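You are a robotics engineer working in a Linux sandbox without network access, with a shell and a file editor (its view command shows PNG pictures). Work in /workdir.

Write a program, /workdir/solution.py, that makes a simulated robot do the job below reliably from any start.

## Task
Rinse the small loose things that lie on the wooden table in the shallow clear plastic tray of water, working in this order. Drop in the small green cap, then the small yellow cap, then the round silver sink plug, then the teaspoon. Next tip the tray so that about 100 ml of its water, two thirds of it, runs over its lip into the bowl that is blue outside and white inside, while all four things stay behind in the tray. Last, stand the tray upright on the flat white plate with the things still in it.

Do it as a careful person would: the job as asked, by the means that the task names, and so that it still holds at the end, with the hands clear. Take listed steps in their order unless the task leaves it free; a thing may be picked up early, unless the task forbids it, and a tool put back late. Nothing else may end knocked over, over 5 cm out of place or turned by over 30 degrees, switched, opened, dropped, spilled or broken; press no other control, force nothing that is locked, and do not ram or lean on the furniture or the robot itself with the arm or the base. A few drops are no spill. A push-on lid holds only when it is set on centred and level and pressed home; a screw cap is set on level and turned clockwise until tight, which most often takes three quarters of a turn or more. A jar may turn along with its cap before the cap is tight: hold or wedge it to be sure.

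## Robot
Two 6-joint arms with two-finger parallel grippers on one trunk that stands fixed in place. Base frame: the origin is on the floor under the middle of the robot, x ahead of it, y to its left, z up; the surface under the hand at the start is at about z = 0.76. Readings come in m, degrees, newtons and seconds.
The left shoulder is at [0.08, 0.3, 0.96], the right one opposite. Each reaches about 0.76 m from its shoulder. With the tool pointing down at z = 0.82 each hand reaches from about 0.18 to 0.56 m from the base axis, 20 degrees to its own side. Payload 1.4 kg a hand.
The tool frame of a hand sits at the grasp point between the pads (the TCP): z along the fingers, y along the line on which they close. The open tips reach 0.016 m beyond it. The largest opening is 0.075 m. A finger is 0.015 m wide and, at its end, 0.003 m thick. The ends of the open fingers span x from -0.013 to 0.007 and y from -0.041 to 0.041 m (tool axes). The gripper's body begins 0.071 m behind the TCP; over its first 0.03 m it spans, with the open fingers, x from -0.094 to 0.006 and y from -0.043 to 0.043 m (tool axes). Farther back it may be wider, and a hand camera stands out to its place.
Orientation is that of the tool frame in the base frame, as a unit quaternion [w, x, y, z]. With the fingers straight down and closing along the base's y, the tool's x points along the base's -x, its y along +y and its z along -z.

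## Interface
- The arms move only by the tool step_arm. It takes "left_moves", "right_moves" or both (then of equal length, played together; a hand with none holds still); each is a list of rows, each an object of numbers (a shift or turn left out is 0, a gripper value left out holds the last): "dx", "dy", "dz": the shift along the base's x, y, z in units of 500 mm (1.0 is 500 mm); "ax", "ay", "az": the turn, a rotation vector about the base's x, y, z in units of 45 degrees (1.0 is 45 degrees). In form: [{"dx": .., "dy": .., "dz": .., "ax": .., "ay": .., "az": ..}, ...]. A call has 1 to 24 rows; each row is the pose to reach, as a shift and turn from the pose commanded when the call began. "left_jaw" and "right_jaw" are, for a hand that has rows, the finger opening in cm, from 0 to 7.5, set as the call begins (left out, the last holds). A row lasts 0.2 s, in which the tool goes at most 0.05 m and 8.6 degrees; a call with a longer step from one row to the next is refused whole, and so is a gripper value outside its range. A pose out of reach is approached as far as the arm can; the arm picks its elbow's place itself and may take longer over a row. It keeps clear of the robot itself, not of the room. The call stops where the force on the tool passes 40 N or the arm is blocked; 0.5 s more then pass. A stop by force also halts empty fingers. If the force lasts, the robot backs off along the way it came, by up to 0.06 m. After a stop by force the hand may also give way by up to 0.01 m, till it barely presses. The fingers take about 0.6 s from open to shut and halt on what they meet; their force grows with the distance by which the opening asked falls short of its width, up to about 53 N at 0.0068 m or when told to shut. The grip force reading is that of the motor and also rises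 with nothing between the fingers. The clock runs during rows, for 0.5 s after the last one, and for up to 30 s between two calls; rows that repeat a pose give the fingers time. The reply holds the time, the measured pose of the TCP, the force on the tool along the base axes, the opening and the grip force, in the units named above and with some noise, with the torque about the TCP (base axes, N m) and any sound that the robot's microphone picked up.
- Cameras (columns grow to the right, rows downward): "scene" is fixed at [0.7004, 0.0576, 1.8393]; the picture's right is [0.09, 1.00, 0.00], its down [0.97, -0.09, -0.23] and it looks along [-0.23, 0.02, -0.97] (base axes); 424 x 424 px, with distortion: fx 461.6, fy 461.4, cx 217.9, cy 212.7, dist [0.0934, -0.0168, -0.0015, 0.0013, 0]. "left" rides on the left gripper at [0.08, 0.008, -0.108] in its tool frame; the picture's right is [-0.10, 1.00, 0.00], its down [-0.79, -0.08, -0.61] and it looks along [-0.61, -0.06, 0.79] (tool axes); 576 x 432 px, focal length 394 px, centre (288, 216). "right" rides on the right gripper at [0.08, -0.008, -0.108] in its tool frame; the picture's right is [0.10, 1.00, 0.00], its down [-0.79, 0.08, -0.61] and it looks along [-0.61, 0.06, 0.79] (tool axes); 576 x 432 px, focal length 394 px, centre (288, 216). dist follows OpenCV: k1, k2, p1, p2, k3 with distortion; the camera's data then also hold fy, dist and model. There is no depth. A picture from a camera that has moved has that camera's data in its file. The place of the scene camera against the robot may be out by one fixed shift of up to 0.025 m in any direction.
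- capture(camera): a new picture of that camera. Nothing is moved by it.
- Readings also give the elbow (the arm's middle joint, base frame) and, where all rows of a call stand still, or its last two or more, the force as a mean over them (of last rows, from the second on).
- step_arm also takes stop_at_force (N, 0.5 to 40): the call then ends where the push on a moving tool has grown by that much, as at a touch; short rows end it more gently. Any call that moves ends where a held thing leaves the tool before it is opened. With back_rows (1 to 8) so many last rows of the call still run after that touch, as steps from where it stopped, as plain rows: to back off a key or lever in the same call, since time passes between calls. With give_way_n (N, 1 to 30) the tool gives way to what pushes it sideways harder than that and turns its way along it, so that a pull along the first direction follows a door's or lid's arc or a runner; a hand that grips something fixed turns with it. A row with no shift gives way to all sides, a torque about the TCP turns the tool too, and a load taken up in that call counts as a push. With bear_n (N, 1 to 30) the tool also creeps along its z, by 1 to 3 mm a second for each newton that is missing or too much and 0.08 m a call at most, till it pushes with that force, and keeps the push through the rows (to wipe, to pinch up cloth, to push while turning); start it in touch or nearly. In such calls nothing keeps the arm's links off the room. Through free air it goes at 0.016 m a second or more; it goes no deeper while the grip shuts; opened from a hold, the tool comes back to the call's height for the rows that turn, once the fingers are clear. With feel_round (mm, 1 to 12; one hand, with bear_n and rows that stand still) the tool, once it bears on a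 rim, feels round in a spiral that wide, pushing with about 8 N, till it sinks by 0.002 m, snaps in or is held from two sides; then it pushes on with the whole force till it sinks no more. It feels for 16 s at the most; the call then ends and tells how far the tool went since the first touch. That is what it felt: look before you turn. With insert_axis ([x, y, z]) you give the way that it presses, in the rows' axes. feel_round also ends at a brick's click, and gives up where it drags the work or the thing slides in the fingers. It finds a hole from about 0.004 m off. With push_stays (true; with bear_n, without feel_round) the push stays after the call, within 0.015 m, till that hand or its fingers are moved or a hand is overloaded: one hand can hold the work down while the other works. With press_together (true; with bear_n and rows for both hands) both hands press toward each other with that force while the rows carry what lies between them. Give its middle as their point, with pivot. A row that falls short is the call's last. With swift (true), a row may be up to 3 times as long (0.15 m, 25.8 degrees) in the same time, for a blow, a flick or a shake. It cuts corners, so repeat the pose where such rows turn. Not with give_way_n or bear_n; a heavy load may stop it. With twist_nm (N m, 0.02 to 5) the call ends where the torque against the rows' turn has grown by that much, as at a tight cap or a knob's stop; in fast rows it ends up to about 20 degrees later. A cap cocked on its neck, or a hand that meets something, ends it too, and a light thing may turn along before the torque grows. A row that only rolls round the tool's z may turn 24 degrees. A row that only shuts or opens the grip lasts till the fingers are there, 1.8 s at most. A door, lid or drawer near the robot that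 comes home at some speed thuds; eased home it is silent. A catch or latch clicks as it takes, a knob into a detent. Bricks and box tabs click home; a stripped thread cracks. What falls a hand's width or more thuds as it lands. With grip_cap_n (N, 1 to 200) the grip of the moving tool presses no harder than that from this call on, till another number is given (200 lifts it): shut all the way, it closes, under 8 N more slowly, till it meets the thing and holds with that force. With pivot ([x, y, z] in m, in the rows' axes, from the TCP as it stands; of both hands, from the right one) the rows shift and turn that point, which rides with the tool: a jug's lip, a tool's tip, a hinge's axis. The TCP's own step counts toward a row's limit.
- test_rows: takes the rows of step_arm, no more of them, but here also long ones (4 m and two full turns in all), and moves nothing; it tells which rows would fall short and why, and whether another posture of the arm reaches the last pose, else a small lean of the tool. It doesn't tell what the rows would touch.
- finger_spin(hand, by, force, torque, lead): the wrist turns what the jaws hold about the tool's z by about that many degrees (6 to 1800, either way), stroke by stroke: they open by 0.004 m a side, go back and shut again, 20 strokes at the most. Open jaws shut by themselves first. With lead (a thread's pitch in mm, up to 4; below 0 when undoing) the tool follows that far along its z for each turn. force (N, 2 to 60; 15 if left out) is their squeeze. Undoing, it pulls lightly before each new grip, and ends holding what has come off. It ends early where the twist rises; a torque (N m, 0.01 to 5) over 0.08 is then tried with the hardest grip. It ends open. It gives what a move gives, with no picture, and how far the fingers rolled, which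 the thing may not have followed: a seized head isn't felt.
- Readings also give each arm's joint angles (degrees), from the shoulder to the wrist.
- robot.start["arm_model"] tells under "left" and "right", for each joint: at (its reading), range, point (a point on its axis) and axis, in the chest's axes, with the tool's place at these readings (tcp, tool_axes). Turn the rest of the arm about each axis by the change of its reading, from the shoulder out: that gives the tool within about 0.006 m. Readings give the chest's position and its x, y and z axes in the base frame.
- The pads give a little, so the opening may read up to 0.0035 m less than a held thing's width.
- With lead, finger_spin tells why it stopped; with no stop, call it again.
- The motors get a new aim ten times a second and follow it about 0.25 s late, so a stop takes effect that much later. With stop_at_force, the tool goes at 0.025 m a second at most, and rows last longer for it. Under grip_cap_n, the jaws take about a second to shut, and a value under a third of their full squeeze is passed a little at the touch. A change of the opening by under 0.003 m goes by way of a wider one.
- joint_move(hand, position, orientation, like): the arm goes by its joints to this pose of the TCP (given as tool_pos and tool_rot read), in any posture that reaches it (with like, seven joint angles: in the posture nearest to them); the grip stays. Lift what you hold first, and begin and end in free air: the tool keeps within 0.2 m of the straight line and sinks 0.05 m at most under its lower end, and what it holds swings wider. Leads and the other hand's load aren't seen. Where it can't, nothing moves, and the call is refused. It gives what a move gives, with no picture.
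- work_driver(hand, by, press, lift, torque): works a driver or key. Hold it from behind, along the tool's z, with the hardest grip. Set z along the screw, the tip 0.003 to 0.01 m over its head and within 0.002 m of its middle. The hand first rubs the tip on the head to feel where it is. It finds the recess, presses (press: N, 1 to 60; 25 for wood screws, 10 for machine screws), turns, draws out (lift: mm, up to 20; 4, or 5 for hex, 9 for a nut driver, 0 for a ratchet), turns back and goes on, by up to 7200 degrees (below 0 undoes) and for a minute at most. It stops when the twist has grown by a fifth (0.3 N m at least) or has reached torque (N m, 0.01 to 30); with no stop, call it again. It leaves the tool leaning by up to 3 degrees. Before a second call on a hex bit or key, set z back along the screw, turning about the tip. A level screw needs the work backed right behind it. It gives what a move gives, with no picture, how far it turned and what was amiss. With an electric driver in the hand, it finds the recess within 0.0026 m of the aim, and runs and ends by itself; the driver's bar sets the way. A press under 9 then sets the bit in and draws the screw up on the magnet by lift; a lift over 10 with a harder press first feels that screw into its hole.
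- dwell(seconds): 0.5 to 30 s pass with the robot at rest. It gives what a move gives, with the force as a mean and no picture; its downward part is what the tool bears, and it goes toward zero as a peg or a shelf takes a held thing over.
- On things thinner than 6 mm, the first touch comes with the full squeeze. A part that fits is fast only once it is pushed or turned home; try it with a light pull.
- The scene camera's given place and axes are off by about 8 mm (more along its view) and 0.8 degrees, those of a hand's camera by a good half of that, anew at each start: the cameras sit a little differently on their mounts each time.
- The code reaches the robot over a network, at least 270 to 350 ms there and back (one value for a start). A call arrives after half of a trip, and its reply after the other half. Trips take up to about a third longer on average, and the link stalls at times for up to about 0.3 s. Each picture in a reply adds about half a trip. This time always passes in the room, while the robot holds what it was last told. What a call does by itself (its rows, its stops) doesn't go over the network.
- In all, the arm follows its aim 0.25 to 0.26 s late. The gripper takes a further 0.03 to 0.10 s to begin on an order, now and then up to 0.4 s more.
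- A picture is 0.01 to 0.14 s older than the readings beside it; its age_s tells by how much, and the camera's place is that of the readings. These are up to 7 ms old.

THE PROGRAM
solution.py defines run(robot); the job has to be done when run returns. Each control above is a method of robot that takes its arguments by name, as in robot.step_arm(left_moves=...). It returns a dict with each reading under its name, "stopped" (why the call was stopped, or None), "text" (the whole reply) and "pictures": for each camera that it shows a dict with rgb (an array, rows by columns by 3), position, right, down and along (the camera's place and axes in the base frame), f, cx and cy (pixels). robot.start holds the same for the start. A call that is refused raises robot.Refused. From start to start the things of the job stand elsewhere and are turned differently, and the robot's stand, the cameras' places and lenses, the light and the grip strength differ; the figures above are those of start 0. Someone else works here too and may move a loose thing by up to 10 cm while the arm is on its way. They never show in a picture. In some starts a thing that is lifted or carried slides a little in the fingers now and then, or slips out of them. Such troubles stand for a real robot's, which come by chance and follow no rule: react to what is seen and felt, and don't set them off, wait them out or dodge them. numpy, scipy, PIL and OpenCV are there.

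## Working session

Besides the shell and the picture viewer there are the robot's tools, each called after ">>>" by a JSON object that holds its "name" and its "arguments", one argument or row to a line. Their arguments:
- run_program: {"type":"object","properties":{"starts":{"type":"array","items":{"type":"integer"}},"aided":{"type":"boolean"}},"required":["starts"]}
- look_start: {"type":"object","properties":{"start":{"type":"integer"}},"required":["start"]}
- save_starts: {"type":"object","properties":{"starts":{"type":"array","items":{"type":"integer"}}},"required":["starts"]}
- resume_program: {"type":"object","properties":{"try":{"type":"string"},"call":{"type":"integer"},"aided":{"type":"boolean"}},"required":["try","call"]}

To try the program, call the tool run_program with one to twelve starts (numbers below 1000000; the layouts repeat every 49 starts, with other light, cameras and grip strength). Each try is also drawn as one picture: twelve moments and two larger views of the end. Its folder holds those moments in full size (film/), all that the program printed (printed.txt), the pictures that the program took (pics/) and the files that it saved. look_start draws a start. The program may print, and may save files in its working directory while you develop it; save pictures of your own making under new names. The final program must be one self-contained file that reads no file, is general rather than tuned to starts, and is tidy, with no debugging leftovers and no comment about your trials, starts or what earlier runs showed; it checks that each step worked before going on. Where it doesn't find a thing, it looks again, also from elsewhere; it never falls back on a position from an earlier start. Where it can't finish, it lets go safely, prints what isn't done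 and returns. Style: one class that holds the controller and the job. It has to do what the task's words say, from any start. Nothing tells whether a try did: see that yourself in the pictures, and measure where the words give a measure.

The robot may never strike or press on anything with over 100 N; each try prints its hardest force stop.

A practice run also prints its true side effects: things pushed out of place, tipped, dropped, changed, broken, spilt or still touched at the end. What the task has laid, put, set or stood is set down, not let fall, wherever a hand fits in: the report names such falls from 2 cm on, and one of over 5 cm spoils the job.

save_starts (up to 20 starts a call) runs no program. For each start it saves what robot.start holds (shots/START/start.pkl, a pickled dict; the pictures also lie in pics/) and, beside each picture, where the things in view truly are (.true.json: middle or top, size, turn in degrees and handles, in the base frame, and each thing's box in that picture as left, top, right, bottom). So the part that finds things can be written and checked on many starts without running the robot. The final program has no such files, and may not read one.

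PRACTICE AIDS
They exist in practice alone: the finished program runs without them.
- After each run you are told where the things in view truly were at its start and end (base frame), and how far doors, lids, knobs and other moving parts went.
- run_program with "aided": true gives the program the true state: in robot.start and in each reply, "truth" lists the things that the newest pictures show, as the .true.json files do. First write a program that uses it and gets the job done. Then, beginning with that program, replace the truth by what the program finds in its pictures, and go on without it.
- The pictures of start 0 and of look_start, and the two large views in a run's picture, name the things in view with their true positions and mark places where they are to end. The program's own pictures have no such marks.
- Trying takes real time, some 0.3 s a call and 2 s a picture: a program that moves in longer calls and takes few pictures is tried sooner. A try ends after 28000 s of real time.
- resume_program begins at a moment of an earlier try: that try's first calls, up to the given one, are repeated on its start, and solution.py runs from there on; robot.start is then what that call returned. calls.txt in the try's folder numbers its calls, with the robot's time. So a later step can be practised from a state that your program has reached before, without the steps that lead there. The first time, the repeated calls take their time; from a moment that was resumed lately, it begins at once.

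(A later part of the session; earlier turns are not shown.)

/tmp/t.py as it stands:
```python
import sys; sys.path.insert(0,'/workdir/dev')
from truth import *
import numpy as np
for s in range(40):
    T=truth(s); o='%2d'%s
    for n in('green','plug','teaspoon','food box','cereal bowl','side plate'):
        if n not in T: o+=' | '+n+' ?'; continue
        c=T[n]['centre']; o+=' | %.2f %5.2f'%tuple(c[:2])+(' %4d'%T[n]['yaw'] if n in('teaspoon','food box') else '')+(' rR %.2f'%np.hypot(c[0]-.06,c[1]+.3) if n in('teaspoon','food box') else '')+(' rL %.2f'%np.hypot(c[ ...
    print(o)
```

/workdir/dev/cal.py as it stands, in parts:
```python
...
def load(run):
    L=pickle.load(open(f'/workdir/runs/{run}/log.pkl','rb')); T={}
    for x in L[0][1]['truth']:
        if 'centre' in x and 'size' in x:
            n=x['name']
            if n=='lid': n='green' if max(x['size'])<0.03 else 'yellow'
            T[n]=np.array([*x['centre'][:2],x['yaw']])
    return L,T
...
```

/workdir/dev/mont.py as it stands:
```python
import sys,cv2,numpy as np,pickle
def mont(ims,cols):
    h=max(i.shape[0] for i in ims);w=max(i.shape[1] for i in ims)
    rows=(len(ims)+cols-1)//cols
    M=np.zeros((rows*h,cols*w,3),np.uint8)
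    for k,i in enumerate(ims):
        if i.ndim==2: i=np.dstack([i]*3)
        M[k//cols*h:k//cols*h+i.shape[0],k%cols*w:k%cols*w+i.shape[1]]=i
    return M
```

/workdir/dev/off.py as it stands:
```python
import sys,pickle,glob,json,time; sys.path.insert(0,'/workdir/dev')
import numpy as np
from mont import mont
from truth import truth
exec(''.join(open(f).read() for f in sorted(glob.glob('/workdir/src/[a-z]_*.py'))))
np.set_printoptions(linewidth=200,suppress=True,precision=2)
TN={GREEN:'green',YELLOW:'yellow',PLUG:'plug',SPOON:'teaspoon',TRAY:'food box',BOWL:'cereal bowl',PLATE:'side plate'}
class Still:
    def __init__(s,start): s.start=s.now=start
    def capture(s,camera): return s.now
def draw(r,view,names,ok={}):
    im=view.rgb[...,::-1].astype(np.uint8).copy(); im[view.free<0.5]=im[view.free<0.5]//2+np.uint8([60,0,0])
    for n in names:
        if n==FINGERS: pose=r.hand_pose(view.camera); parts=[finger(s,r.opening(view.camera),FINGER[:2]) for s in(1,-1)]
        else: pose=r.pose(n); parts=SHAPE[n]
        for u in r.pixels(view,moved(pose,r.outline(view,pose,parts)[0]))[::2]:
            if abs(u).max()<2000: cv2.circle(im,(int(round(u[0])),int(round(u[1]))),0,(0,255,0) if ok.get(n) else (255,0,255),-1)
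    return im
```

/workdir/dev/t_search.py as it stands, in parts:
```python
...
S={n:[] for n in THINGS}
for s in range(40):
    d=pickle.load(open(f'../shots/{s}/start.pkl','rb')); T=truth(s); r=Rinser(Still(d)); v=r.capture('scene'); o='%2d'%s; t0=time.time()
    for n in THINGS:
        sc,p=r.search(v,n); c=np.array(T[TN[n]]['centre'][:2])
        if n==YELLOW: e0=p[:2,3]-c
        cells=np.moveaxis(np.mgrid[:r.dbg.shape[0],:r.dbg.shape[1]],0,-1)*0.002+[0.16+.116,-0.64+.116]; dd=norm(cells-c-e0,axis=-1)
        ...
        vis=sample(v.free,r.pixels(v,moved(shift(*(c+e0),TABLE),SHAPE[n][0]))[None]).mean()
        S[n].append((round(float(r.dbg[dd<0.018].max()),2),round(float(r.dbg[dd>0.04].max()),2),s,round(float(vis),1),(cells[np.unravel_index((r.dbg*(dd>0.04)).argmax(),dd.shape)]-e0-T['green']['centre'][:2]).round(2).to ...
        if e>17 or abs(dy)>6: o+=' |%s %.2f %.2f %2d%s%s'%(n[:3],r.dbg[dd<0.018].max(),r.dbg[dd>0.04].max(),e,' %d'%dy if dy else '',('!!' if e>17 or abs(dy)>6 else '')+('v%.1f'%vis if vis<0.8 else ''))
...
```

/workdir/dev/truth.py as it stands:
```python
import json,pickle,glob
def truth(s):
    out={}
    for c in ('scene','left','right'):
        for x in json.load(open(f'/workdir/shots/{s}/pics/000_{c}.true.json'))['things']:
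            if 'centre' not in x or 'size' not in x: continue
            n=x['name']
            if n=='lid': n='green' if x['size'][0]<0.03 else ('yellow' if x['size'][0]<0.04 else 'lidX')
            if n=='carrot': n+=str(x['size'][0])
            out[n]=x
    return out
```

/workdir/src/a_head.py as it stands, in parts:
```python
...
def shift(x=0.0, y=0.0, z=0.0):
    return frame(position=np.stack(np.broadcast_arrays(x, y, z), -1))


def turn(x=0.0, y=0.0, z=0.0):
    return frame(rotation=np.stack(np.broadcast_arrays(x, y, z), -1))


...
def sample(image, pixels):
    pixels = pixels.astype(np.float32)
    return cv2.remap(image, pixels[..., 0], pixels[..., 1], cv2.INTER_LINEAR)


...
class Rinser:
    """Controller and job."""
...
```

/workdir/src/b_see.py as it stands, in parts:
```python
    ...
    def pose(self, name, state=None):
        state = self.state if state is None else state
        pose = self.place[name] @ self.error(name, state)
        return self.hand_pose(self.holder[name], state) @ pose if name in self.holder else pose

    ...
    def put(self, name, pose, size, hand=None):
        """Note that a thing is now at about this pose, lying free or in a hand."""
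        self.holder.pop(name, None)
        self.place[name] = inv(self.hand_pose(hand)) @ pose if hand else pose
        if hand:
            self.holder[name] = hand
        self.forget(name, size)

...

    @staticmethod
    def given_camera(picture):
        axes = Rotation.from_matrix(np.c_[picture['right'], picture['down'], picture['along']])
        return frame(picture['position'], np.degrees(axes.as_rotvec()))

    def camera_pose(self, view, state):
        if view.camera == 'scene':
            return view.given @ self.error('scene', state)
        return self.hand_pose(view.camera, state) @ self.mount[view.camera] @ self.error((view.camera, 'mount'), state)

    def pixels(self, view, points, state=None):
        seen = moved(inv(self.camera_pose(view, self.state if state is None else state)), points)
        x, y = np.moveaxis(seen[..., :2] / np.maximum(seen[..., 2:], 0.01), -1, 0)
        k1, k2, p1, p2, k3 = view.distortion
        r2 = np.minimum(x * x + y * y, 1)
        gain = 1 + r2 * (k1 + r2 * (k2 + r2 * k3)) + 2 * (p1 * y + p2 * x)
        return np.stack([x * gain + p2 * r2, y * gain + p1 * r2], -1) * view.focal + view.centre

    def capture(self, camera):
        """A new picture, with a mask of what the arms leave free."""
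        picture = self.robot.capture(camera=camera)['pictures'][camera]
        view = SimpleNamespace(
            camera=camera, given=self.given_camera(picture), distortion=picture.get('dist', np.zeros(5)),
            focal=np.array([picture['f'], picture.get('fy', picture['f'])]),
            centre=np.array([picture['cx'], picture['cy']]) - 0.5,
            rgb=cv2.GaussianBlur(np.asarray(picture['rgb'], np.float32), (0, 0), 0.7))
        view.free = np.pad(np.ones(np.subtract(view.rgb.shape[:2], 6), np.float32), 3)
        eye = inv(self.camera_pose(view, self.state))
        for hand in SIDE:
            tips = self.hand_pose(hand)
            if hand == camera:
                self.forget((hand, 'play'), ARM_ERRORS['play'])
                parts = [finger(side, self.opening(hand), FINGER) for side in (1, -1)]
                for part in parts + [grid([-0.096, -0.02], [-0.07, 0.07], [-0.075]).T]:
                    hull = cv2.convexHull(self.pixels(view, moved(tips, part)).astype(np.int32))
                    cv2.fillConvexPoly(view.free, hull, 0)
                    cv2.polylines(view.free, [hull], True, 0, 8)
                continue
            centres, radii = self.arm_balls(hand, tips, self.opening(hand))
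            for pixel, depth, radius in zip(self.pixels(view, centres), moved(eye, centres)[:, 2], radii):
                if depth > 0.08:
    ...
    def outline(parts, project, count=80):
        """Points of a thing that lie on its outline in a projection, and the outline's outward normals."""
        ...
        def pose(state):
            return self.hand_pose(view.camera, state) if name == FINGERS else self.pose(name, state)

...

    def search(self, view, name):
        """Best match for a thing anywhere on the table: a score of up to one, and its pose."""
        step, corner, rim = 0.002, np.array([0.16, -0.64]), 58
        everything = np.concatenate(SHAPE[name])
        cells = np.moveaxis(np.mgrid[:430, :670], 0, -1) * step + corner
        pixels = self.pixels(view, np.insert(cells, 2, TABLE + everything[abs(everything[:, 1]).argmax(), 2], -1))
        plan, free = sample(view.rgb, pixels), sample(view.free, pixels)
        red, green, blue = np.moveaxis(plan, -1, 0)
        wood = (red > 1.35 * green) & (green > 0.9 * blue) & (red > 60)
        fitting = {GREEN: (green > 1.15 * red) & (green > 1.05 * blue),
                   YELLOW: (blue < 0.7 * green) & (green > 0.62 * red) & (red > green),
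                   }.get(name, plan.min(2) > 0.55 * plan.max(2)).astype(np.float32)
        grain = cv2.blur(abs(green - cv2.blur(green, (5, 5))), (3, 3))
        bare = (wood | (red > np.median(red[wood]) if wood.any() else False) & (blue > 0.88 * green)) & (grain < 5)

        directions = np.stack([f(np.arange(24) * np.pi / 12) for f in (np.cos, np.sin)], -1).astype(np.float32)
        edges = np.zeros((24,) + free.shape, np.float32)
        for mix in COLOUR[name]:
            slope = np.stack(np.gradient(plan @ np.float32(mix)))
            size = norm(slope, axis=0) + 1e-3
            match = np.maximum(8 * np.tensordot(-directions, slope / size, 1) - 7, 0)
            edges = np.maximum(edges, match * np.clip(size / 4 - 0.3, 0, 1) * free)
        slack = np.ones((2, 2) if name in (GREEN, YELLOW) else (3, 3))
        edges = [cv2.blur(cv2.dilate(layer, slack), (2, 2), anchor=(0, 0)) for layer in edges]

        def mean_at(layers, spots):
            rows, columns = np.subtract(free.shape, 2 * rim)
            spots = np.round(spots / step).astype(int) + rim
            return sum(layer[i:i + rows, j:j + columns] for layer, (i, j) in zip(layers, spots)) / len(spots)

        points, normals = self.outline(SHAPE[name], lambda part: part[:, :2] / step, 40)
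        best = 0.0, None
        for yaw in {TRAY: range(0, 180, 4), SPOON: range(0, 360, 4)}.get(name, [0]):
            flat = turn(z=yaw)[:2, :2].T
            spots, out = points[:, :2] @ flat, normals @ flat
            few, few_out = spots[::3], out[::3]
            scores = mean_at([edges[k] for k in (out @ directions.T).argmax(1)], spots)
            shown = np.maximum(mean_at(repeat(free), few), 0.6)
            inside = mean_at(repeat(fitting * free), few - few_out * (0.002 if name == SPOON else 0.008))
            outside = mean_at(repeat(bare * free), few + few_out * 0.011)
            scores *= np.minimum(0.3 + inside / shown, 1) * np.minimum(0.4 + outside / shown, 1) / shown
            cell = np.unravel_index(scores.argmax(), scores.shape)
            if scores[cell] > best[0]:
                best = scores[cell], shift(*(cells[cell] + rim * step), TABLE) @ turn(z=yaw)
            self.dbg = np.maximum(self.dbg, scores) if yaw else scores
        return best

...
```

```bash
cd /workdir/src && python3 - <<'E'
s=open('b_see.py').read()
a=s.index('        red, green, blue = np.moveaxis(plan'); b=s.index('        directions = np.stack([f(np.arange(24)')
s=s[:a]+'''        red, green, blue = np.moveaxis(plan, -1, 0)
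        wood = cv2.erode(np.uint8((red > 1.5 * green) & (green > blue) & (red > 60)), np.ones((7, 7))) > 0
        if not wood.any():
            return 0.0, None
        wood_red, wood_green, _ = np.median(plan[wood], 0)
        table = cv2.fillConvexPoly(np.zeros_like(free), cv2.convexHull(cv2.findNonZero(np.uint8(wood))), 1)
        grain = cv2.blur(abs(green - cv2.blur(green, (5, 5))), (3, 3))
        bare = table * free * (((red > 1.35 * green) | (red > wood_red)) & (blue > 2 * green - red - 12) & (grain < 5))
        grey = (plan.min(2) > 0.55 * plan.max(2)) & (2 * green - red - blue < 20) & (green > 0.7 * wood_green)
        fitting = free * {GREEN: (green > 1.15 * red) & (green > 1.05 * blue) & (green > 0.8 * wood_green),
                          YELLOW: (blue < 0.7 * green) & (green > 0.62 * red) & (red > green) & (red > 0.9 * wood_red),
                          }.get(name, grey)

'''+s[b:]
s=s.replace('''            slope = np.stack(np.gradient(plan @ np.float32(mix)))
''','''            slope = np.stack(np.gradient((plan - cv2.GaussianBlur(plan, (0, 0), 3)) @ np.float32(mix)))
''').replace('np.clip(size / 4 - 0.3, 0, 1)','np.clip(size / (2.5 if name == TRAY else 4) - 0.3, 0, 1)')
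s=s.replace('repeat(fitting * free)','repeat(fitting)').replace('repeat(bare * free)','repeat(bare)')
s=s.replace("scores *= np.minimum(0.3 + inside / shown, 1) * np.minimum(0.4 + outside / shown, 1) / shown","scores *= np.minimum(0.2 + inside / shown, 1) * np.minimum(slack_outside + outside / shown, 1) / shown")
s=s.replace("        best = 0.0, None\n        for yaw","        slack_outside = 0.1 if name in SMALL_THINGS else 0.35\n        best = 0.0, None\n        for yaw")
open('b_see.py','w').write(s)
E
cd ../dev; python3 t_search.py
```

```text
18 |pla 0.99 0.48 17!!
19 |pla 0.86 0.63 18!!
20 |plu 0.12 0.28 305!!v0.2 |tea 0.52 0.64 288 -85!!
2.6079134941101074
yellow cap LOW [(0.61, 32, 1.0), (0.63, 17, 1.0), (0.69, 16, 1.0), (0.7, 1, 1.0), (0.75, 3, 1.0), (0.76, 7, 1.0), (0.76, 30, 1.0)] 
    FALSE [(0.19, 29, [0.15, 0.2]), (0.18, 18, [0.16, 0.19]), (0.16, 34, [0.0, -0.0]), (0.16, 39, [0.15, 0.19]), (0.15, 24, [0.0, 0.0]), (0.14, 26, [0.0, -0.0])]
green cap LOW [(0.72, 32, 1.0), (0.74, 35, 1.0), (0.82, 12, 1.0), (0.88, 4, 1.0), (0.92, 3, 1.0), (0.94, 16, 1.0), (0.95, 23, 1.0)] 
    FALSE [(0.26, 39, [0.11, 0.57]), (0.17, 13, [0.11, 0.57]), (0.17, 34, [0.11, 0.57]), (0.16, 27, [0.11, 0.57]), (0.14, 33, [0.11, 0.57]), (0.13, 4, [0.1, 0.57])]
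plug LOW [(0.12, 20, 0.2), (0.43, 27, 0.7), (0.54, 16, 1.0), (0.58, 28, 1.0), (0.59, 5, 0.5), (0.59, 32, 1.0), (0.62, 31, 0.8)] 
    FALSE [(0.54, 16, [0.32, 0.09]), (0.46, 0, [0.31, 0.1]), (0.46, 6, [-0.11, 0.57]), (0.46, 36, [0.14, 0.15]), (0.42, 4, [0.15, -0.16]), (0.42, 12, [-0.11, 0.43])]
bowl LOW [(0.72, 35, 0.6), (0.77, 11, 0.7), (0.81, 3, 0.6), (0.81, 0, 0.7), (0.82, 19, 0.8), (0.83, 9, 0.8), (0.83, 12, 0.6)] 
    FALSE [(0.65, 34, [0.29, 0.19]), (0.56, 6, [0.3, 0.12]), (0.53, 23, [0.09, 0.34]), (0.52, 32, [0.13, 0.34]), (0.51, 31, [0.12, 0.31]), (0.51, 36, [0.29, 0.26])]
plate LOW [(0.86, 19, 1.0), (0.93, 9, 1.0), (0.93, 12, 1.0), (0.93, 33, 1.0), (0.95, 14, 1.0), (0.96, 38, 1.0), (0.97, 16, 1.0)] 
    FALSE [(0.71, 6, [0.34, 0.23]), (0.63, 19, [0.35, 0.22]), (0.57, 10, [-0.1, 0.41]), (0.56, 13, [0.33, -0.21]), (0.56, 34, [-0.14, 0.43]), (0.55, 16, [0.33, -0.2])]
tray LOW [(0.74, 35, 1.0), (0.88, 18, 1.0), (0.89, 20, 1.0), (0.9, 2, 1.0), (0.9, 36, 1.0), (0.92, 9, 0.9), (0.92, 3, 1.0)] 
    FALSE [(0.88, 26, [0.11, -0.09]), (0.87, 19, [0.12, -0.09]), (0.86, 13, [0.12, -0.08]), (0.85, 36, [0.13, -0.07]), (0.83, 5, [0.12, -0.09]), (0.83, 18, [0.13, -0.08])]
teaspoon LOW [(0.45, 1, 1.0), (0.49, 30, 1.0), (0.5, 32, 1.0), (0.52, 20, 1.0), (0.57, 35, 1.0), (0.57, 16, 1.0), (0.58, 23, 1.0)] 
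    FALSE [(0.64, 20, [-0.12, -0.37]), (0.64, 38, [-0.19, 0.44]), (0.58, 2, [0.23, 0.21]), (0.58, 11, [0.03, 0.05]), (0.57, 4, [0.01, -0.05]), (0.56, 25, [0.22, -0.26])]
```

```bash
cd /workdir/src && python3 - <<'E'
s=open('b_see.py').read()
a=s.index('    def search('); b=s.index('    @staticmethod\n    def arm_balls')
s=s[:a]+'''    @staticmethod
    def evidence(name, plan, directions):
        """Maps of a top view: edges facing each direction, what looks like the thing, and bare table."""
        red, green, blue = np.moveaxis(plan, -1, 0)
        wood = cv2.erode(np.uint8((red > 1.5 * green) & (green > blue) & (red > 60)), np.ones((7, 7)))
        table, wood_red = np.zeros_like(wood), 255
        if wood.any():
            cv2.fillConvexPoly(table, cv2.convexHull(cv2.findNonZero(wood)), 1)
            wood_red = np.median(red[wood > 0])
        stands_out = norm(plan - cv2.medianBlur(np.uint8(plan), 25), axis=-1)
        warm = blue > 2 * green - red - 12
        bare = table * (((red > 1.35 * green) | (red > wood_red)) & warm)
        if name == GREEN:
            like = (green > 1.1 * red) & (green > 1.05 * blue) & (green > 0.35 * wood_red)
        elif name == YELLOW:
            like = (blue < 0.7 * green) & (green > 0.6 * red) & (red > 0.9 * wood_red)
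        elif name == SPOON:
            like, bare = (stands_out > 14) & (red < 1.8 * green), bare * (stands_out < 22)
        else:
            like = (plan.min(2) > 0.5 * plan.max(2)) & (green > 0.3 * wood_red) & (warm | (name != TRAY))

        edges = np.zeros((len(directions),) + red.shape, np.float32)
        for mix in COLOUR[name]:
            bright = plan @ np.float32(mix)
            slope, broad = (np.stack(np.gradient(image)) for image in (bright, cv2.GaussianBlur(bright, (0, 0), 3)))
            heading = slope / (norm(slope, axis=0) + 1e-3)
            crisp = np.clip(((slope - broad) * heading).sum(0) / 2.5 - 0.3, 0, 1)
            edges = np.maximum(edges, crisp * (8 * np.tensordot(-directions, heading, 1) - 7))
        slack = np.ones((2, 2) if name in SMALL_THINGS else (3, 3))
        return [cv2.blur(cv2.dilate(layer, slack), (2, 2), anchor=(0, 0)) for layer in edges], like, bare

    def search(self, view, name):
        """Best match for a thing anywhere within the arms' reach: a score of up to one, and its pose."""
        step, corner, border = 0.002, np.array([0.16, -0.64]), 60
        everything = np.concatenate(SHAPE[name])
        cells = np.moveaxis(np.mgrid[:425, :670], 0, -1) * step + corner
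        pixels = self.pixels(view, np.insert(cells, 2, TABLE + everything[abs(everything[:, 1]).argmax(), 2], -1))
        directions = np.float32(turn(z=np.arange(0, 360, 15))[:, :2, 0])
        free = sample(view.free, pixels)
        edges, like, bare = (free * layer for layer in self.evidence(name, sample(view.rgb, pixels), directions))
        cells = cells[border:-border, border:-border]
        allowed = np.minimum(*(norm(cells - base[:2, 3], axis=-1) for base in SHOULDER.values())) < 0.83
        for other in set(self.place) - {name, SPOON, *self.holder}:
            local = (cells - self.pose(other)[:2, 3]) @ self.pose(other)[:2, :2]
            allowed &= norm(local / SHAPE[other][0][:, :2].max(0), axis=-1) > 1.1

        def mean_at(layers, spots):
            (rows, columns), spots = allowed.shape, np.round(spots / step).astype(int) + border
            return sum(layer[i:i + rows, j:j + columns] for layer, (i, j) in zip(layers, spots)) / len(spots)

        points, normals = self.outline(SHAPE[name], lambda part: part[:, :2] / step, 40)
        best = 0.0, None
        for yaw in {TRAY: range(0, 180, 4), SPOON: range(0, 360, 3)}.get(name, [0]):
            flat = turn(z=yaw)[:2, :2].T
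            spots, out = points[:, :2] @ flat, normals @ flat
            shown = np.maximum(mean_at(repeat(free), spots[::3]), 0.6)
            on_edge = mean_at([edges[k] for k in (out @ directions.T).argmax(1)], spots) / shown
            inside = mean_at(repeat(like), (spots - out * (0.003 if name == SPOON else 0.009))[::3]) / shown
            outside = mean_at(repeat(bare), (spots + out * 0.014)[::3]) / shown
            outside = (outside + 0.1) ** 2 if name in SMALL_THINGS else outside + 0.35
            scores = allowed * on_edge * np.minimum(inside + 0.15, 1) * np.minimum(outside, 1)
            cell = np.unravel_index(scores.argmax(), scores.shape)
            if scores[cell] > best[0]:
                best = scores[cell], shift(*cells[cell], TABLE) @ turn(z=yaw)
            self.dbg = np.maximum(self.dbg, scores) if yaw else scores
        return best

'''+s[b:]
open('b_see.py','w').write(s)
E
cd ../dev; python3 - <<'E'
s=open('t_search.py').read()
s=s.replace("for s in range(40):","for s in eval(sys.argv[1]):").replace("for n in THINGS:\n        sc","for n in (YELLOW,GREEN,PLATE,BOWL,TRAY,PLUG,SPOON):\n        sc").replace("        if n==YELLOW","        r.put(n,p,NEWLY_FOUND)\n        if n==YELLOW").replace('dd<0.018','dd<0.022').replace('e>17','e>21')
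open('t_search.py','w').write(s)
E
python3 t_search.py 'range(40)'
```

```text
 5 |plu 0.36 0.37 275!!v0.5
20 |plu 0.10 0.40 303!!v0.2
27 |plu 0.30 0.45 321!!v0.7
35 |tra 0.58 0.58 398 -22!!
3.017606258392334
yellow cap LOW [(0.94, 17, 1.0), (0.96, 19, 1.0), (0.96, 1, 1.0), (0.96, 10, 1.0), (0.97, 32, 1.0), (0.97, 16, 1.0), (0.97, 9, 1.0)] 
    FALSE [(0.38, 18, [0.15, 0.19]), (0.35, 29, [0.15, 0.19]), (0.35, 39, [0.14, 0.19]), (0.26, 36, [0.15, 0.2]), (0.25, 24, [0.14, 0.2]), (0.22, 6, [0.14, 0.19])]
green cap LOW [(0.77, 35, 1.0), (0.96, 32, 1.0), (0.97, 22, 1.0), (0.97, 12, 1.0), (0.97, 36, 1.0), (0.97, 1, 1.0), (0.97, 16, 1.0)] 
    FALSE [(0.38, 39, [0.1, 0.56]), (0.36, 15, [0.1, 0.57]), (0.36, 21, [0.1, 0.56]), (0.35, 31, [0.1, 0.57]), (0.35, 34, [0.11, 0.56]), (0.34, 23, [0.11, 0.56])]
plug LOW [(0.1, 20, 0.2), (0.3, 27, 0.7), (0.36, 5, 0.5), (0.53, 31, 0.8), (0.58, 28, 1.0), (0.62, 2, 1.0), (0.62, 37, 1.0)] 
    FALSE [(0.59, 36, [0.14, -0.16]), (0.54, 4, [0.14, -0.16]), (0.51, 38, [0.13, -0.16]), (0.5, 23, [-0.17, -0.42]), (0.5, 25, [-0.17, 0.52]), (0.5, 26, [0.15, -0.15])]
bowl LOW [(0.71, 35, 0.6), (0.78, 11, 0.7), (0.81, 0, 0.7), (0.82, 3, 0.6), (0.84, 1, 1.0), (0.84, 9, 0.8), (0.86, 12, 0.6)] 
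    FALSE [(0.59, 6, [0.32, 0.24]), (0.59, 18, [-0.02, 0.48]), (0.59, 36, [0.0, 0.49]), (0.58, 19, [0.27, -0.22]), (0.55, 13, [0.28, -0.17]), (0.54, 2, [0.16, -0.17])]
plate LOW [(0.9, 19, 1.0), (0.95, 33, 1.0), (0.96, 12, 1.0), (0.96, 22, 1.0), (0.97, 9, 1.0), (0.97, 14, 1.0), (0.98, 18, 1.0)] 
    FALSE [(0.7, 6, [0.32, 0.22]), (0.63, 10, [-0.11, 0.41]), (0.62, 16, [0.32, -0.2]), (0.61, 13, [0.32, -0.2]), (0.61, 19, [-0.11, 0.35]), (0.59, 22, [0.31, -0.21])]
tray LOW [(0.58, 35, 1.0), (0.83, 36, 1.0), (0.85, 18, 1.0), (0.86, 20, 1.0), (0.88, 2, 1.0), (0.9, 3, 1.0), (0.91, 9, 0.9)] 
    FALSE [(0.82, 31, [-0.17, -0.19]), (0.8, 19, [0.27, -0.27]), (0.71, 13, [0.32, -0.15]), (0.68, 6, [0.26, -0.2]), (0.67, 0, [0.26, -0.2]), (0.66, 3, [0.27, -0.26])]
teaspoon LOW [(0.39, 13, 1.0), (0.46, 6, 1.0), (0.56, 19, 1.0), (0.63, 26, 1.0), (0.64, 5, 1.0), (0.65, 3, 1.0), (0.67, 20, 1.0)] 
    FALSE [(0.62, 24, [-0.01, -0.05]), (0.61, 22, [-0.03, -0.22]), (0.54, 38, [-0.19, 0.44]), (0.51, 4, [0.01, -0.05]), (0.47, 11, [0.03, 0.05]), (0.46, 15, [0.09, 0.62])]
```

>>> {"name": "save_starts", "arguments": {
  "starts": [49,50,51,52,53,54,55,56,57,58,59,60,61,62,63,64,65,66,67,68]
}}

```text
shots/49: start.pkl, pics/000_scene.true.json, pics/000_right.true.json, pics/000_left.true.json
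shots/50: start.pkl, pics/000_scene.true.json, pics/000_right.true.json, pics/000_left.true.json
shots/51: start.pkl, pics/000_scene.true.json, pics/000_right.true.json, pics/000_left.true.json
shots/52: start.pkl, pics/000_scene.true.json, pics/000_right.true.json, pics/000_left.true.json
shots/53: start.pkl, pics/000_scene.true.json, pics/000_right.true.json, pics/000_left.true.json
shots/54: start.pkl, pics/000_scene.true.json, pics/000_right.true.json, pics/000_left.true.json
shots/55: start.pkl, pics/000_scene.true.json, pics/000_right.true.json, pics/000_left.true.json
shots/56: start.pkl, pics/000_scene.true.json, pics/000_right.true.json, pics/000_left.true.json
shots/57: start.pkl, pics/000_scene.true.json, pics/000_right.true.json, pics/000_left.true.json
shots/58: start.pkl, pics/000_scene.true.json, pics/000_right.true.json, pics/000_left.true.json
shots/59: start.pkl, pics/000_scene.true.json, pics/000_right.true.json, pics/000_left.true.json
shots/60: start.pkl, pics/000_scene.true.json, pics/000_right.true.json, pics/000_left.true.json
shots/61: start.pkl, pics/000_scene.true.json, pics/000_right.true.json, pics/000_left.true.json
shots/62: start.pkl, pics/000_scene.true.json, pics/000_right.true.json, pics/000_left.true.json
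shots/63: start.pkl, pics/000_scene.true.json, pics/000_right.true.json, pics/000_left.true.json
shots/64: start.pkl, pics/000_scene.true.json, pics/000_right.true.json, pics/000_left.true.json
shots/65: start.pkl, pics/000_scene.true.json, pics/000_right.true.json, pics/000_left.true.json
shots/66: start.pkl, pics/000_scene.true.json, pics/000_right.true.json, pics/000_left.true.json
shots/67: start.pkl, pics/000_scene.true.json, pics/000_right.true.json, pics/000_left.true.json
shots/68: start.pkl, pics/000_scene.true.json, pics/000_right.true.json, pics/000_left.true.json
```

>>> {"name": "save_starts", "arguments": {
  "starts": [69,70,71,72,73,74,75,76,77,78,79,80,81,82,83,84,85,86,87,88]
}}

```text
shots/69: start.pkl, pics/000_scene.true.json, pics/000_right.true.json, pics/000_left.true.json
shots/70: start.pkl, pics/000_scene.true.json, pics/000_right.true.json, pics/000_left.true.json
shots/71: start.pkl, pics/000_scene.true.json, pics/000_right.true.json, pics/000_left.true.json
shots/72: start.pkl, pics/000_scene.true.json, pics/000_right.true.json, pics/000_left.true.json
shots/73: start.pkl, pics/000_scene.true.json, pics/000_right.true.json, pics/000_left.true.json
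shots/74: start.pkl, pics/000_scene.true.json, pics/000_right.true.json, pics/000_left.true.json
shots/75: start.pkl, pics/000_scene.true.json, pics/000_right.true.json, pics/000_left.true.json
shots/76: start.pkl, pics/000_scene.true.json, pics/000_right.true.json, pics/000_left.true.json
shots/77: start.pkl, pics/000_scene.true.json, pics/000_right.true.json, pics/000_left.true.json
shots/78: start.pkl, pics/000_scene.true.json, pics/000_right.true.json, pics/000_left.true.json
shots/79: start.pkl, pics/000_scene.true.json, pics/000_right.true.json, pics/000_left.true.json
shots/80: start.pkl, pics/000_scene.true.json, pics/000_right.true.json, pics/000_left.true.json
shots/81: start.pkl, pics/000_scene.true.json, pics/000_right.true.json, pics/000_left.true.json
shots/82: start.pkl, pics/000_scene.true.json, pics/000_right.true.json, pics/000_left.true.json
shots/83: start.pkl, pics/000_scene.true.json, pics/000_right.true.json, pics/000_left.true.json
shots/84: start.pkl, pics/000_scene.true.json, pics/000_right.true.json, pics/000_left.true.json
shots/85: start.pkl, pics/000_scene.true.json, pics/000_right.true.json, pics/000_left.true.json
shots/86: start.pkl, pics/000_scene.true.json, pics/000_right.true.json, pics/000_left.true.json
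shots/87: start.pkl, pics/000_scene.true.json, pics/000_right.true.json, pics/000_left.true.json
shots/88: start.pkl, pics/000_scene.true.json, pics/000_right.true.json, pics/000_left.true.json
```

```bash
cd /workdir/dev; python3 t_search.py 'range(49,89)'; sed -i 's/range(40)/range(49,55)/' /tmp/t.py; python3 /tmp/t.py; cat > t_ev.py <<'E'
from off import *
ims=[]
class R(Rinser):
    def evidence(s,name,plan,d):
        e,l,b=Rinser.evidence(name,plan,d); c=(slice(60,365),slice(60,610))
        ims.append(np.uint8(plan[c][::-1,::-1,::-1])); ims.append(np.uint8(np.dstack([l*160,np.max(e,0)*255,b*100])[c][::-1,::-1])); return e,l,b
for s,n in eval(sys.argv[1]):
    d=pickle.load(open(f'../shots/{s}/start.pkl','rb')); r=R(Still(d)); r.search(r.capture('scene'),n)
cv2.imwrite('m.png',mont(ims,4))
E
python3 t_ev.py '(13,SPOON),(6,SPOON),(31,TRAY),(28,PLUG),(36,PLUG),(19,TRAY)'
```

```text
49 |tra 0.78 0.81 452 -82!!
65 |bow 0.03 0.48 442!!v0.1
69 |plu 0.15 0.31 296!!v0.3
76 |plu 0.34 0.39 326!!
86 |tea 0.34 0.46 728 -29!!
2.3467867374420166
yellow cap LOW [(0.83, 62, 1.0), (0.96, 64, 1.0), (0.97, 70, 1.0), (0.97, 57, 1.0), (0.97, 52, 1.0), (0.97, 54, 1.0), (0.98, 51, 1.0)] 
    FALSE [(0.34, 71, [0.14, 0.19]), (0.28, 73, [0.14, 0.19]), (0.27, 88, [0.14, 0.19]), (0.26, 59, [0.14, 0.19]), (0.24, 86, [0.14, 0.19]), (0.23, 54, [0.15, 0.19])]
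green cap LOW [(0.9, 62, 1.0), (0.94, 76, 1.0), (0.96, 77, 1.0), (0.96, 84, 1.0), (0.97, 67, 1.0), (0.97, 65, 1.0), (0.97, 74, 1.0)] 
    FALSE [(0.61, 82, [0.11, 0.56]), (0.57, 78, [0.11, 0.56]), (0.49, 53, [0.11, 0.57]), (0.47, 59, [0.1, 0.57]), (0.44, 73, [0.1, 0.56]), (0.38, 86, [0.1, 0.56])]
plug LOW [(0.15, 69, 0.3), (0.34, 76, 1.0), (0.56, 51, 1.0), (0.66, 70, 1.0), (0.7, 65, 1.0), (0.72, 49, 1.0), (0.72, 80, 0.8)] 
    FALSE [(0.58, 71, [0.29, 0.26]), (0.52, 63, [-0.16, 0.53]), (0.5, 77, [0.14, -0.16]), (0.48, 57, [0.15, -0.16]), (0.48, 79, [0.31, -0.12]), (0.47, 54, [0.14, -0.17])]
bowl LOW [(0.03, 65, 0.1), (0.69, 62, 0.7), (0.73, 76, 0.7), (0.74, 71, 0.8), (0.76, 74, 0.9), (0.77, 77, 0.7), (0.83, 73, 0.8)] 
    FALSE [(0.6, 84, [0.28, 0.15]), (0.59, 86, [0.29, -0.17]), (0.57, 55, [0.31, 0.21]), (0.55, 68, [0.29, -0.17]), (0.53, 75, [0.27, -0.23]), (0.51, 49, [0.28, -0.2])]
plate LOW [(0.92, 58, 1.0), (0.95, 68, 1.0), (0.96, 54, 1.0), (0.98, 73, 1.0), (0.99, 67, 1.0), (0.99, 51, 1.0), (0.99, 50, 1.0)] 
    FALSE [(0.62, 68, [0.33, -0.2]), (0.59, 65, [0.31, -0.21]), (0.57, 86, [0.32, 0.22]), (0.52, 76, [-0.11, 0.34]), (0.51, 55, [0.31, 0.22]), (0.51, 60, [-0.15, 0.42])]
tray LOW [(0.71, 76, 1.0), (0.78, 49, 1.0), (0.79, 75, 1.0), (0.81, 60, 1.0), (0.82, 51, 1.0), (0.82, 67, 1.0), (0.88, 50, 1.0)] 
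    FALSE [(0.81, 49, [0.25, -0.22]), (0.79, 66, [0.25, -0.22]), (0.78, 68, [0.32, -0.15]), (0.74, 50, [0.25, -0.21]), (0.71, 75, [0.28, -0.26]), (0.71, 84, [0.29, 0.23])]
teaspoon LOW [(0.34, 86, 1.0), (0.54, 83, 1.0), (0.55, 61, 1.0), (0.58, 85, 1.0), (0.62, 75, 1.0), (0.64, 59, 1.0), (0.65, 70, 1.0)] 
    FALSE [(0.56, 53, [0.01, -0.05]), (0.56, 73, [-0.02, -0.05]), (0.53, 87, [-0.09, -0.28]), (0.47, 68, [-0.0, 0.34]), (0.46, 86, [0.08, 0.61]), (0.43, 60, [0.08, 0.04])]
49 | 0.57 -0.01 | 0.49 -0.20 | 0.61 -0.13  -96 rR 0.57 | 0.53  0.11  -22 rR 0.62 rL 0.50 | 0.46  0.30 | 0.68  0.33 rL 0.62
50 | 0.62 -0.06 | 0.51 -0.21 | 0.59 -0.25   90 rR 0.53 | 0.57  0.05  161 rR 0.62 rL 0.57 | 0.50  0.26 | 0.73  0.28 rL 0.67
51 | 0.67 -0.11 | 0.51 -0.21 | 0.67 -0.27  -35 rR 0.61 | 0.53  0.03   10 rR 0.58 rL 0.55 | 0.56  0.22 | 0.78  0.23 rL 0.72
52 | 0.62 -0.11 | 0.53 -0.34 | 0.62 -0.28   78 rR 0.56 | 0.52  0.08  -97 rR 0.60 rL 0.51 | 0.49  0.29 | 0.73  0.23 rL 0.67
53 | 0.62 -0.06 | 0.49 -0.28 | 0.64 -0.17  -88 rR 0.60 | 0.50  0.11 -107 rR 0.60 rL 0.48 | 0.48  0.34 | 0.73  0.28 rL 0.67
54 | 0.62 -0.16 | 0.50 -0.31 | 0.65 -0.33  107 rR 0.59 | 0.51 -0.02   99 rR 0.53 rL 0.55 | 0.53  0.26 | 0.73  0.18 rL 0.68
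```

View /workdir/dev/m.png

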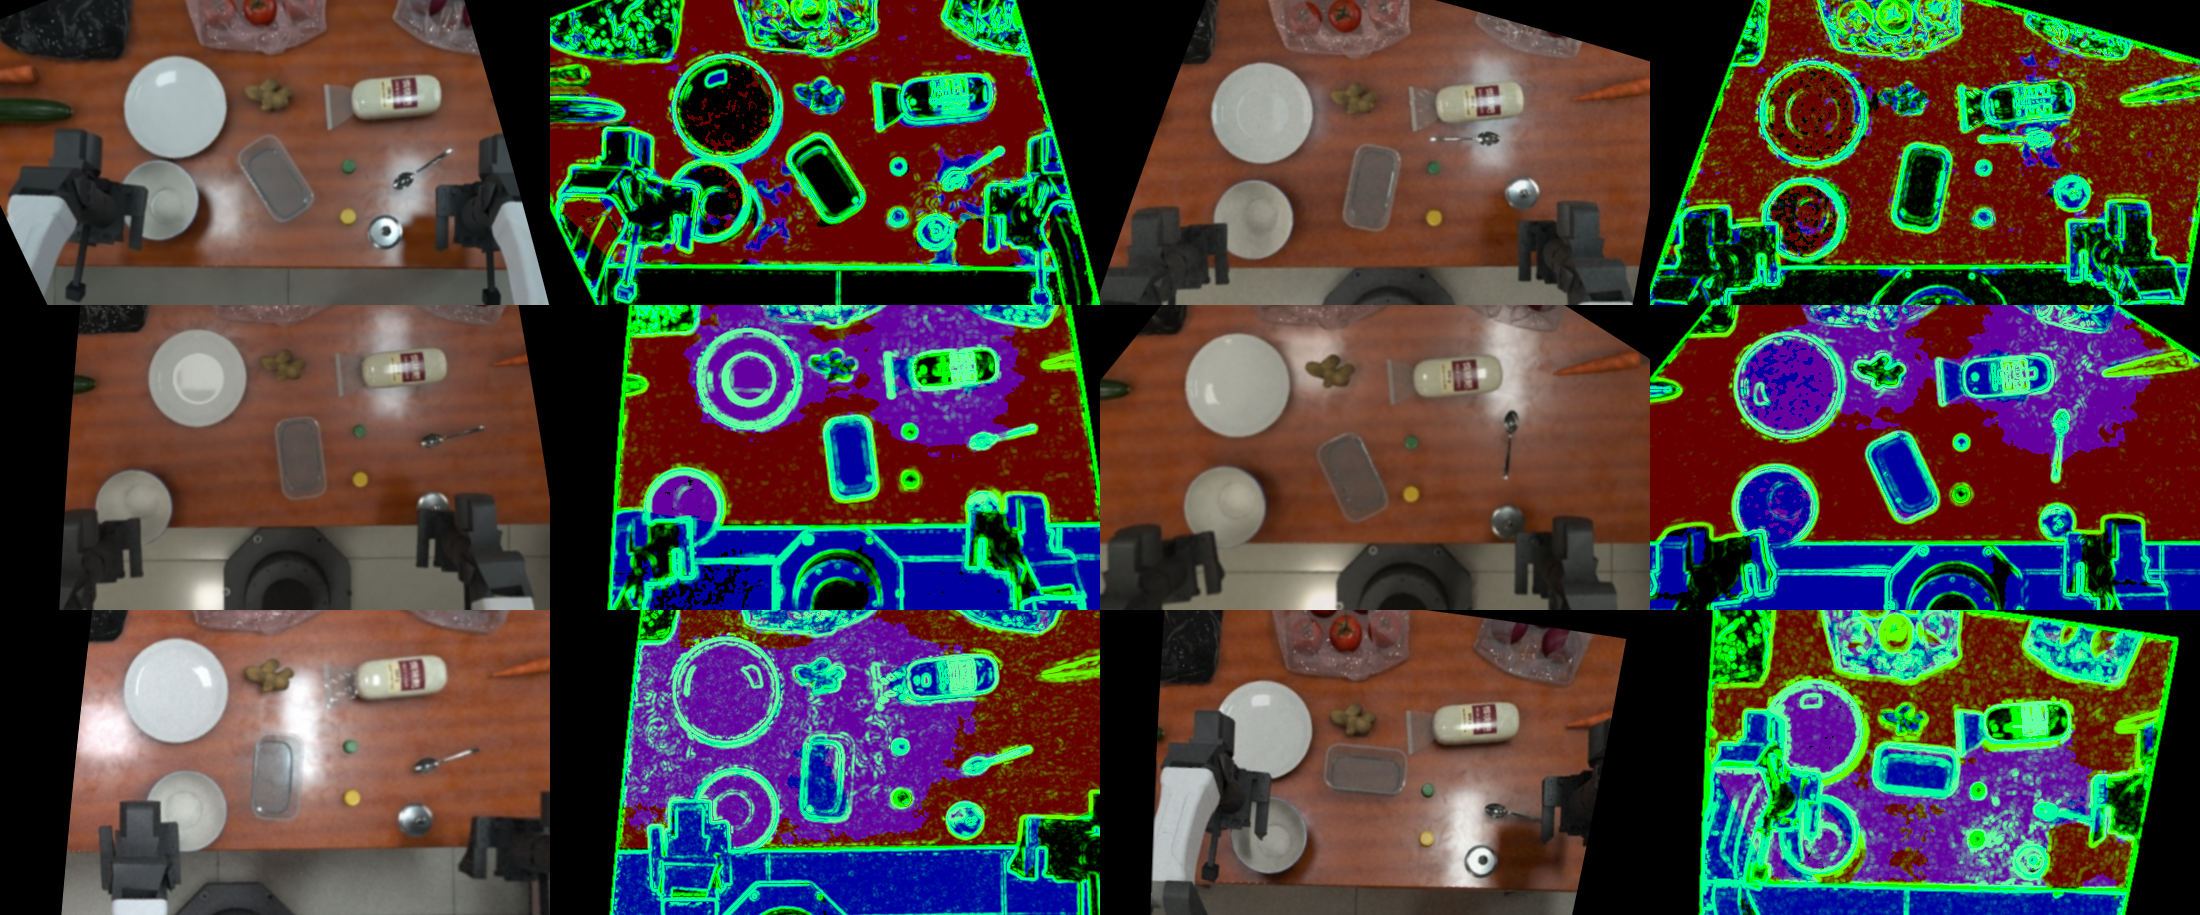

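```bash
cd /workdir/src && python3 - <<'E'
s=open('b_see.py').read()
s=s.replace("cv2.medianBlur(np.uint8(plan), 25)","cv2.medianBlur(np.uint8(plan), 17)").replace("(stands_out > 14) & (red < 1.8 * green), bare * (stands_out < 22)","(stands_out > 12) & (red < 1.8 * green), bare * (stands_out < 0.2 * red)")
s=s.replace("for layer in edges], like, bare","for layer in edges], like * cv2.dilate(table, np.ones((21, 21))), bare")
s=s.replace("        allowed = np.minimum(*(norm(cells - base[:2, 3], axis=-1) for base in SHOULDER.values())) < 0.83\n","""        distance = np.minimum(*(norm(cells - base[:2, 3], axis=-1) for base in SHOULDER.values()))
        allowed = np.float32(np.clip(((0.95 if name == PLATE else 0.84) - distance) / 0.16, 0, 1))
""").replace("allowed &= norm","allowed *= norm")
a=s.index("            shown = np.maximum(mean_at"); b=s.index("            cell = np.unravel_index")
s=s[:a]+'''            on_edge, outside = [], []
            for quarter in turn(z=yaw + np.arange(45, 360, 90))[:, :2, 0]:
                part = out @ quarter > 0.7
                on_edge.append(mean_at([edges[k] for k in (out[part] @ directions.T).argmax(1)], spots[part]))
                outside.append(mean_at(repeat(bare), (spots + out * 0.014)[part][::2]))
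            on_edge, outside = (0.7 * np.mean(maps, 0) + 0.3 * np.min(maps, 0) for maps in (on_edge, outside))
            inside = mean_at(repeat(like), (spots - out * (0.003 if name == SPOON else 0.009))[::3])
            outside += 0.15 if name in SMALL_THINGS else 0.45
            scores = allowed * on_edge * np.minimum(inside + 0.15, 1) * np.minimum(outside, 1)
'''+s[b:]
open('b_see.py','w').write(s)
E
cd ../dev; python3 t_search.py 'range(40)' > /tmp/a.txt & python3 /workdir/dev/t_search.py 'range(49,89)' 2>&1 >/tmp/b.txt; wait; cat /tmp/a.txt /tmp/b.txt
```

```text
 0 |bow 0.26 0.30 465!!v0.7
 3 |plu 0.11 0.27 250!!v0.6
 4 |bow 0.27 0.35 169!!v0.7
 5 |plu 0.07 0.27 275!!v0.5
11 |bow 0.26 0.34 566!!v0.7
12 |bow 0.22 0.30 404!!v0.6
19 |tea 0.27 0.36 92 178!!
20 |plu 0.02 0.29 305!!v0.2
27 |bow 0.33 0.35 367!!v0.6 |plu 0.21 0.28 321!!v0.7
35 |bow 0.19 0.27 366!!v0.6 |tra 0.00 0.42 170 -78!!
3.667879104614258
yellow cap LOW [(0.92, 17, 1.0), (0.95, 1, 1.0), (0.96, 9, 1.0), (0.96, 16, 1.0), (0.96, 19, 1.0), (0.97, 35, 1.0), (0.97, 32, 1.0)] 
    FALSE [(0.18, 6, [0.14, 0.19]), (0.17, 39, [0.14, 0.19]), (0.16, 0, [0.14, 0.19]), (0.14, 18, [-0.0, -0.0]), (0.14, 24, [-0.0, -0.0]), (0.14, 29, [0.0, -0.0])]
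green cap LOW [(0.76, 35, 1.0), (0.95, 32, 1.0), (0.96, 4, 1.0), (0.97, 12, 1.0), (0.97, 14, 1.0), (0.97, 22, 1.0), (0.97, 37, 1.0)] 
    FALSE [(0.29, 39, [0.1, 0.56]), (0.26, 21, [0.1, 0.56]), (0.26, 30, [0.11, 0.57]), (0.25, 31, [0.1, 0.57]), (0.24, 25, [0.11, 0.56]), (0.24, 34, [0.11, 0.57])]
plug LOW [(0.02, 20, 0.2), (0.07, 5, 0.5), (0.11, 3, 0.6), (0.21, 27, 0.7), (0.26, 31, 0.8), (0.4, 30, 0.8), (0.5, 34, 0.9)] 
    FALSE [(0.44, 36, [0.14, -0.16]), (0.4, 35, [0.13, -0.17]), (0.38, 38, [0.13, -0.16]), (0.36, 13, [0.14, -0.16]), (0.36, 21, [0.13, -0.16]), (0.35, 19, [0.15, -0.17])]
bowl LOW [(0.19, 35, 0.6), (0.22, 12, 0.6), (0.23, 3, 0.6), (0.25, 37, 0.6), (0.26, 0, 0.7), (0.26, 11, 0.7), (0.27, 4, 0.7)] 
    FALSE [(0.41, 10, [-0.14, -0.03]), (0.4, 15, [0.07, -0.14]), (0.36, 6, [0.17, -0.12]), (0.36, 36, [-0.08, 0.16]), (0.35, 4, [0.0, 0.48]), (0.35, 19, [-0.14, -0.06])]
plate LOW [(0.78, 19, 1.0), (0.87, 22, 1.0), (0.93, 33, 1.0), (0.95, 12, 1.0), (0.96, 9, 1.0), (0.97, 14, 1.0), (0.97, 18, 1.0)] 
    FALSE [(0.47, 22, [0.31, -0.21]), (0.4, 16, [0.25, 0.2]), (0.38, 12, [0.07, -0.09]), (0.38, 34, [0.2, 0.16]), (0.38, 35, [0.32, -0.21]), (0.36, 33, [0.15, 0.31])]
tray LOW [(0.0, 35, 1.0), (0.75, 36, 1.0), (0.8, 18, 1.0), (0.81, 2, 1.0), (0.81, 20, 1.0), (0.85, 9, 0.9), (0.89, 8, 1.0)] 
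    FALSE [(0.61, 13, [0.11, -0.08]), (0.59, 19, [0.11, -0.09]), (0.57, 26, [-0.05, 0.09]), (0.56, 6, [0.1, -0.05]), (0.54, 4, [-0.14, 0.13]), (0.54, 20, [0.1, -0.05])]
teaspoon LOW [(0.27, 19, 1.0), (0.59, 3, 1.0), (0.65, 20, 1.0), (0.66, 39, 1.0), (0.67, 23, 1.0), (0.68, 32, 1.0), (0.7, 28, 1.0)] 
    FALSE [(0.55, 24, [-0.01, -0.05]), (0.5, 4, [0.01, -0.05]), (0.4, 17, [0.05, -0.08]), (0.39, 35, [0.06, -0.1]), (0.38, 13, [-0.07, -0.09]), (0.37, 2, [0.08, -0.21])]
49 |bow 0.26 0.33 498!!v0.5 |tea 0.00 0.27 97 168!!
60 |bow 0.23 0.29 201!!v0.6 |tra 0.00 0.43 309 -71!!
65 |bow 0.01 0.30 514!!v0.1
69 |plu 0.04 0.25 297!!v0.3
76 |bow 0.25 0.31 250!!v0.7 |tra 0.00 0.42 181 -71!!
83 |bow 0.24 0.30 245!!v0.6 |tra 0.00 0.45 288 10!! |plu 0.22 0.27 455!!v0.7
86 |bow 0.21 0.32 531!!v0.6
3.3754892349243164
yellow cap LOW [(0.73, 62, 1.0), (0.95, 64, 1.0), (0.96, 54, 1.0), (0.96, 57, 1.0), (0.97, 65, 1.0), (0.97, 68, 1.0), (0.97, 70, 1.0)] 
    FALSE [(0.25, 71, [0.14, 0.19]), (0.18, 86, [0.14, 0.19]), (0.14, 55, [0.15, 0.2]), (0.14, 59, [-0.0, -0.0]), (0.13, 49, [0.15, 0.19]), (0.13, 52, [-0.0, -0.0])]
green cap LOW [(0.85, 84, 1.0), (0.91, 62, 1.0), (0.92, 76, 1.0), (0.95, 77, 1.0), (0.96, 73, 1.0), (0.96, 53, 1.0), (0.96, 57, 1.0)] 
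    FALSE [(0.28, 86, [0.1, 0.56]), (0.27, 54, [0.1, 0.57]), (0.27, 80, [0.1, 0.57]), (0.26, 68, [0.1, 0.57]), (0.26, 84, [0.09, 0.57]), (0.25, 52, [0.1, 0.57])]
plug LOW [(0.04, 69, 0.3), (0.22, 83, 0.7), (0.33, 76, 1.0), (0.38, 81, 0.7), (0.39, 85, 0.8), (0.5, 60, 0.8), (0.63, 51, 1.0)] 
    FALSE [(0.38, 71, [0.13, -0.14]), (0.36, 54, [0.14, -0.17]), (0.36, 62, [0.14, -0.16]), (0.36, 81, [0.13, -0.15]), (0.35, 77, [0.14, -0.16]), (0.35, 84, [0.13, -0.16])]
bowl LOW [(0.01, 65, 0.1), (0.21, 86, 0.6), (0.23, 60, 0.6), (0.24, 83, 0.6), (0.25, 76, 0.7), (0.26, 49, 0.5), (0.29, 62, 0.7)] 
    FALSE [(0.45, 87, [0.08, -0.12]), (0.42, 75, [-0.02, 0.09]), (0.41, 69, [0.09, -0.13]), (0.37, 57, [-0.14, 0.1]), (0.34, 61, [0.01, -0.15]), (0.33, 49, [0.08, -0.15])]
plate LOW [(0.89, 58, 1.0), (0.91, 68, 1.0), (0.93, 54, 1.0), (0.97, 73, 1.0), (0.98, 67, 1.0), (0.99, 74, 1.0), (0.99, 78, 1.0)] 
    FALSE [(0.43, 55, [0.25, 0.21]), (0.42, 86, [0.32, 0.22]), (0.41, 56, [0.25, 0.21]), (0.4, 65, [0.31, -0.2]), (0.39, 81, [0.2, 0.16]), (0.38, 68, [0.34, 0.23])]
tray LOW [(0.0, 76, 1.0), (0.0, 60, 1.0), (0.0, 83, 1.0), (0.73, 49, 1.0), (0.74, 75, 1.0), (0.76, 51, 1.0), (0.81, 67, 1.0)] 
    FALSE [(0.58, 57, [-0.16, 0.13]), (0.56, 55, [0.12, -0.05]), (0.56, 69, [0.11, -0.05]), (0.55, 80, [0.14, -0.08]), (0.54, 68, [0.12, -0.08]), (0.52, 65, [0.1, -0.05])]
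teaspoon LOW [(0.0, 49, 1.0), (0.25, 68, 1.0), (0.53, 79, 0.9), (0.57, 70, 1.0), (0.64, 62, 1.0), (0.65, 63, 1.0), (0.69, 65, 1.0)] 
    FALSE [(0.55, 53, [0.01, -0.05]), (0.49, 73, [-0.02, -0.04]), (0.45, 88, [0.07, -0.1]), (0.43, 84, [0.07, -0.09]), (0.41, 66, [0.05, -0.09]), (0.4, 57, [-0.06, -0.0])]
```

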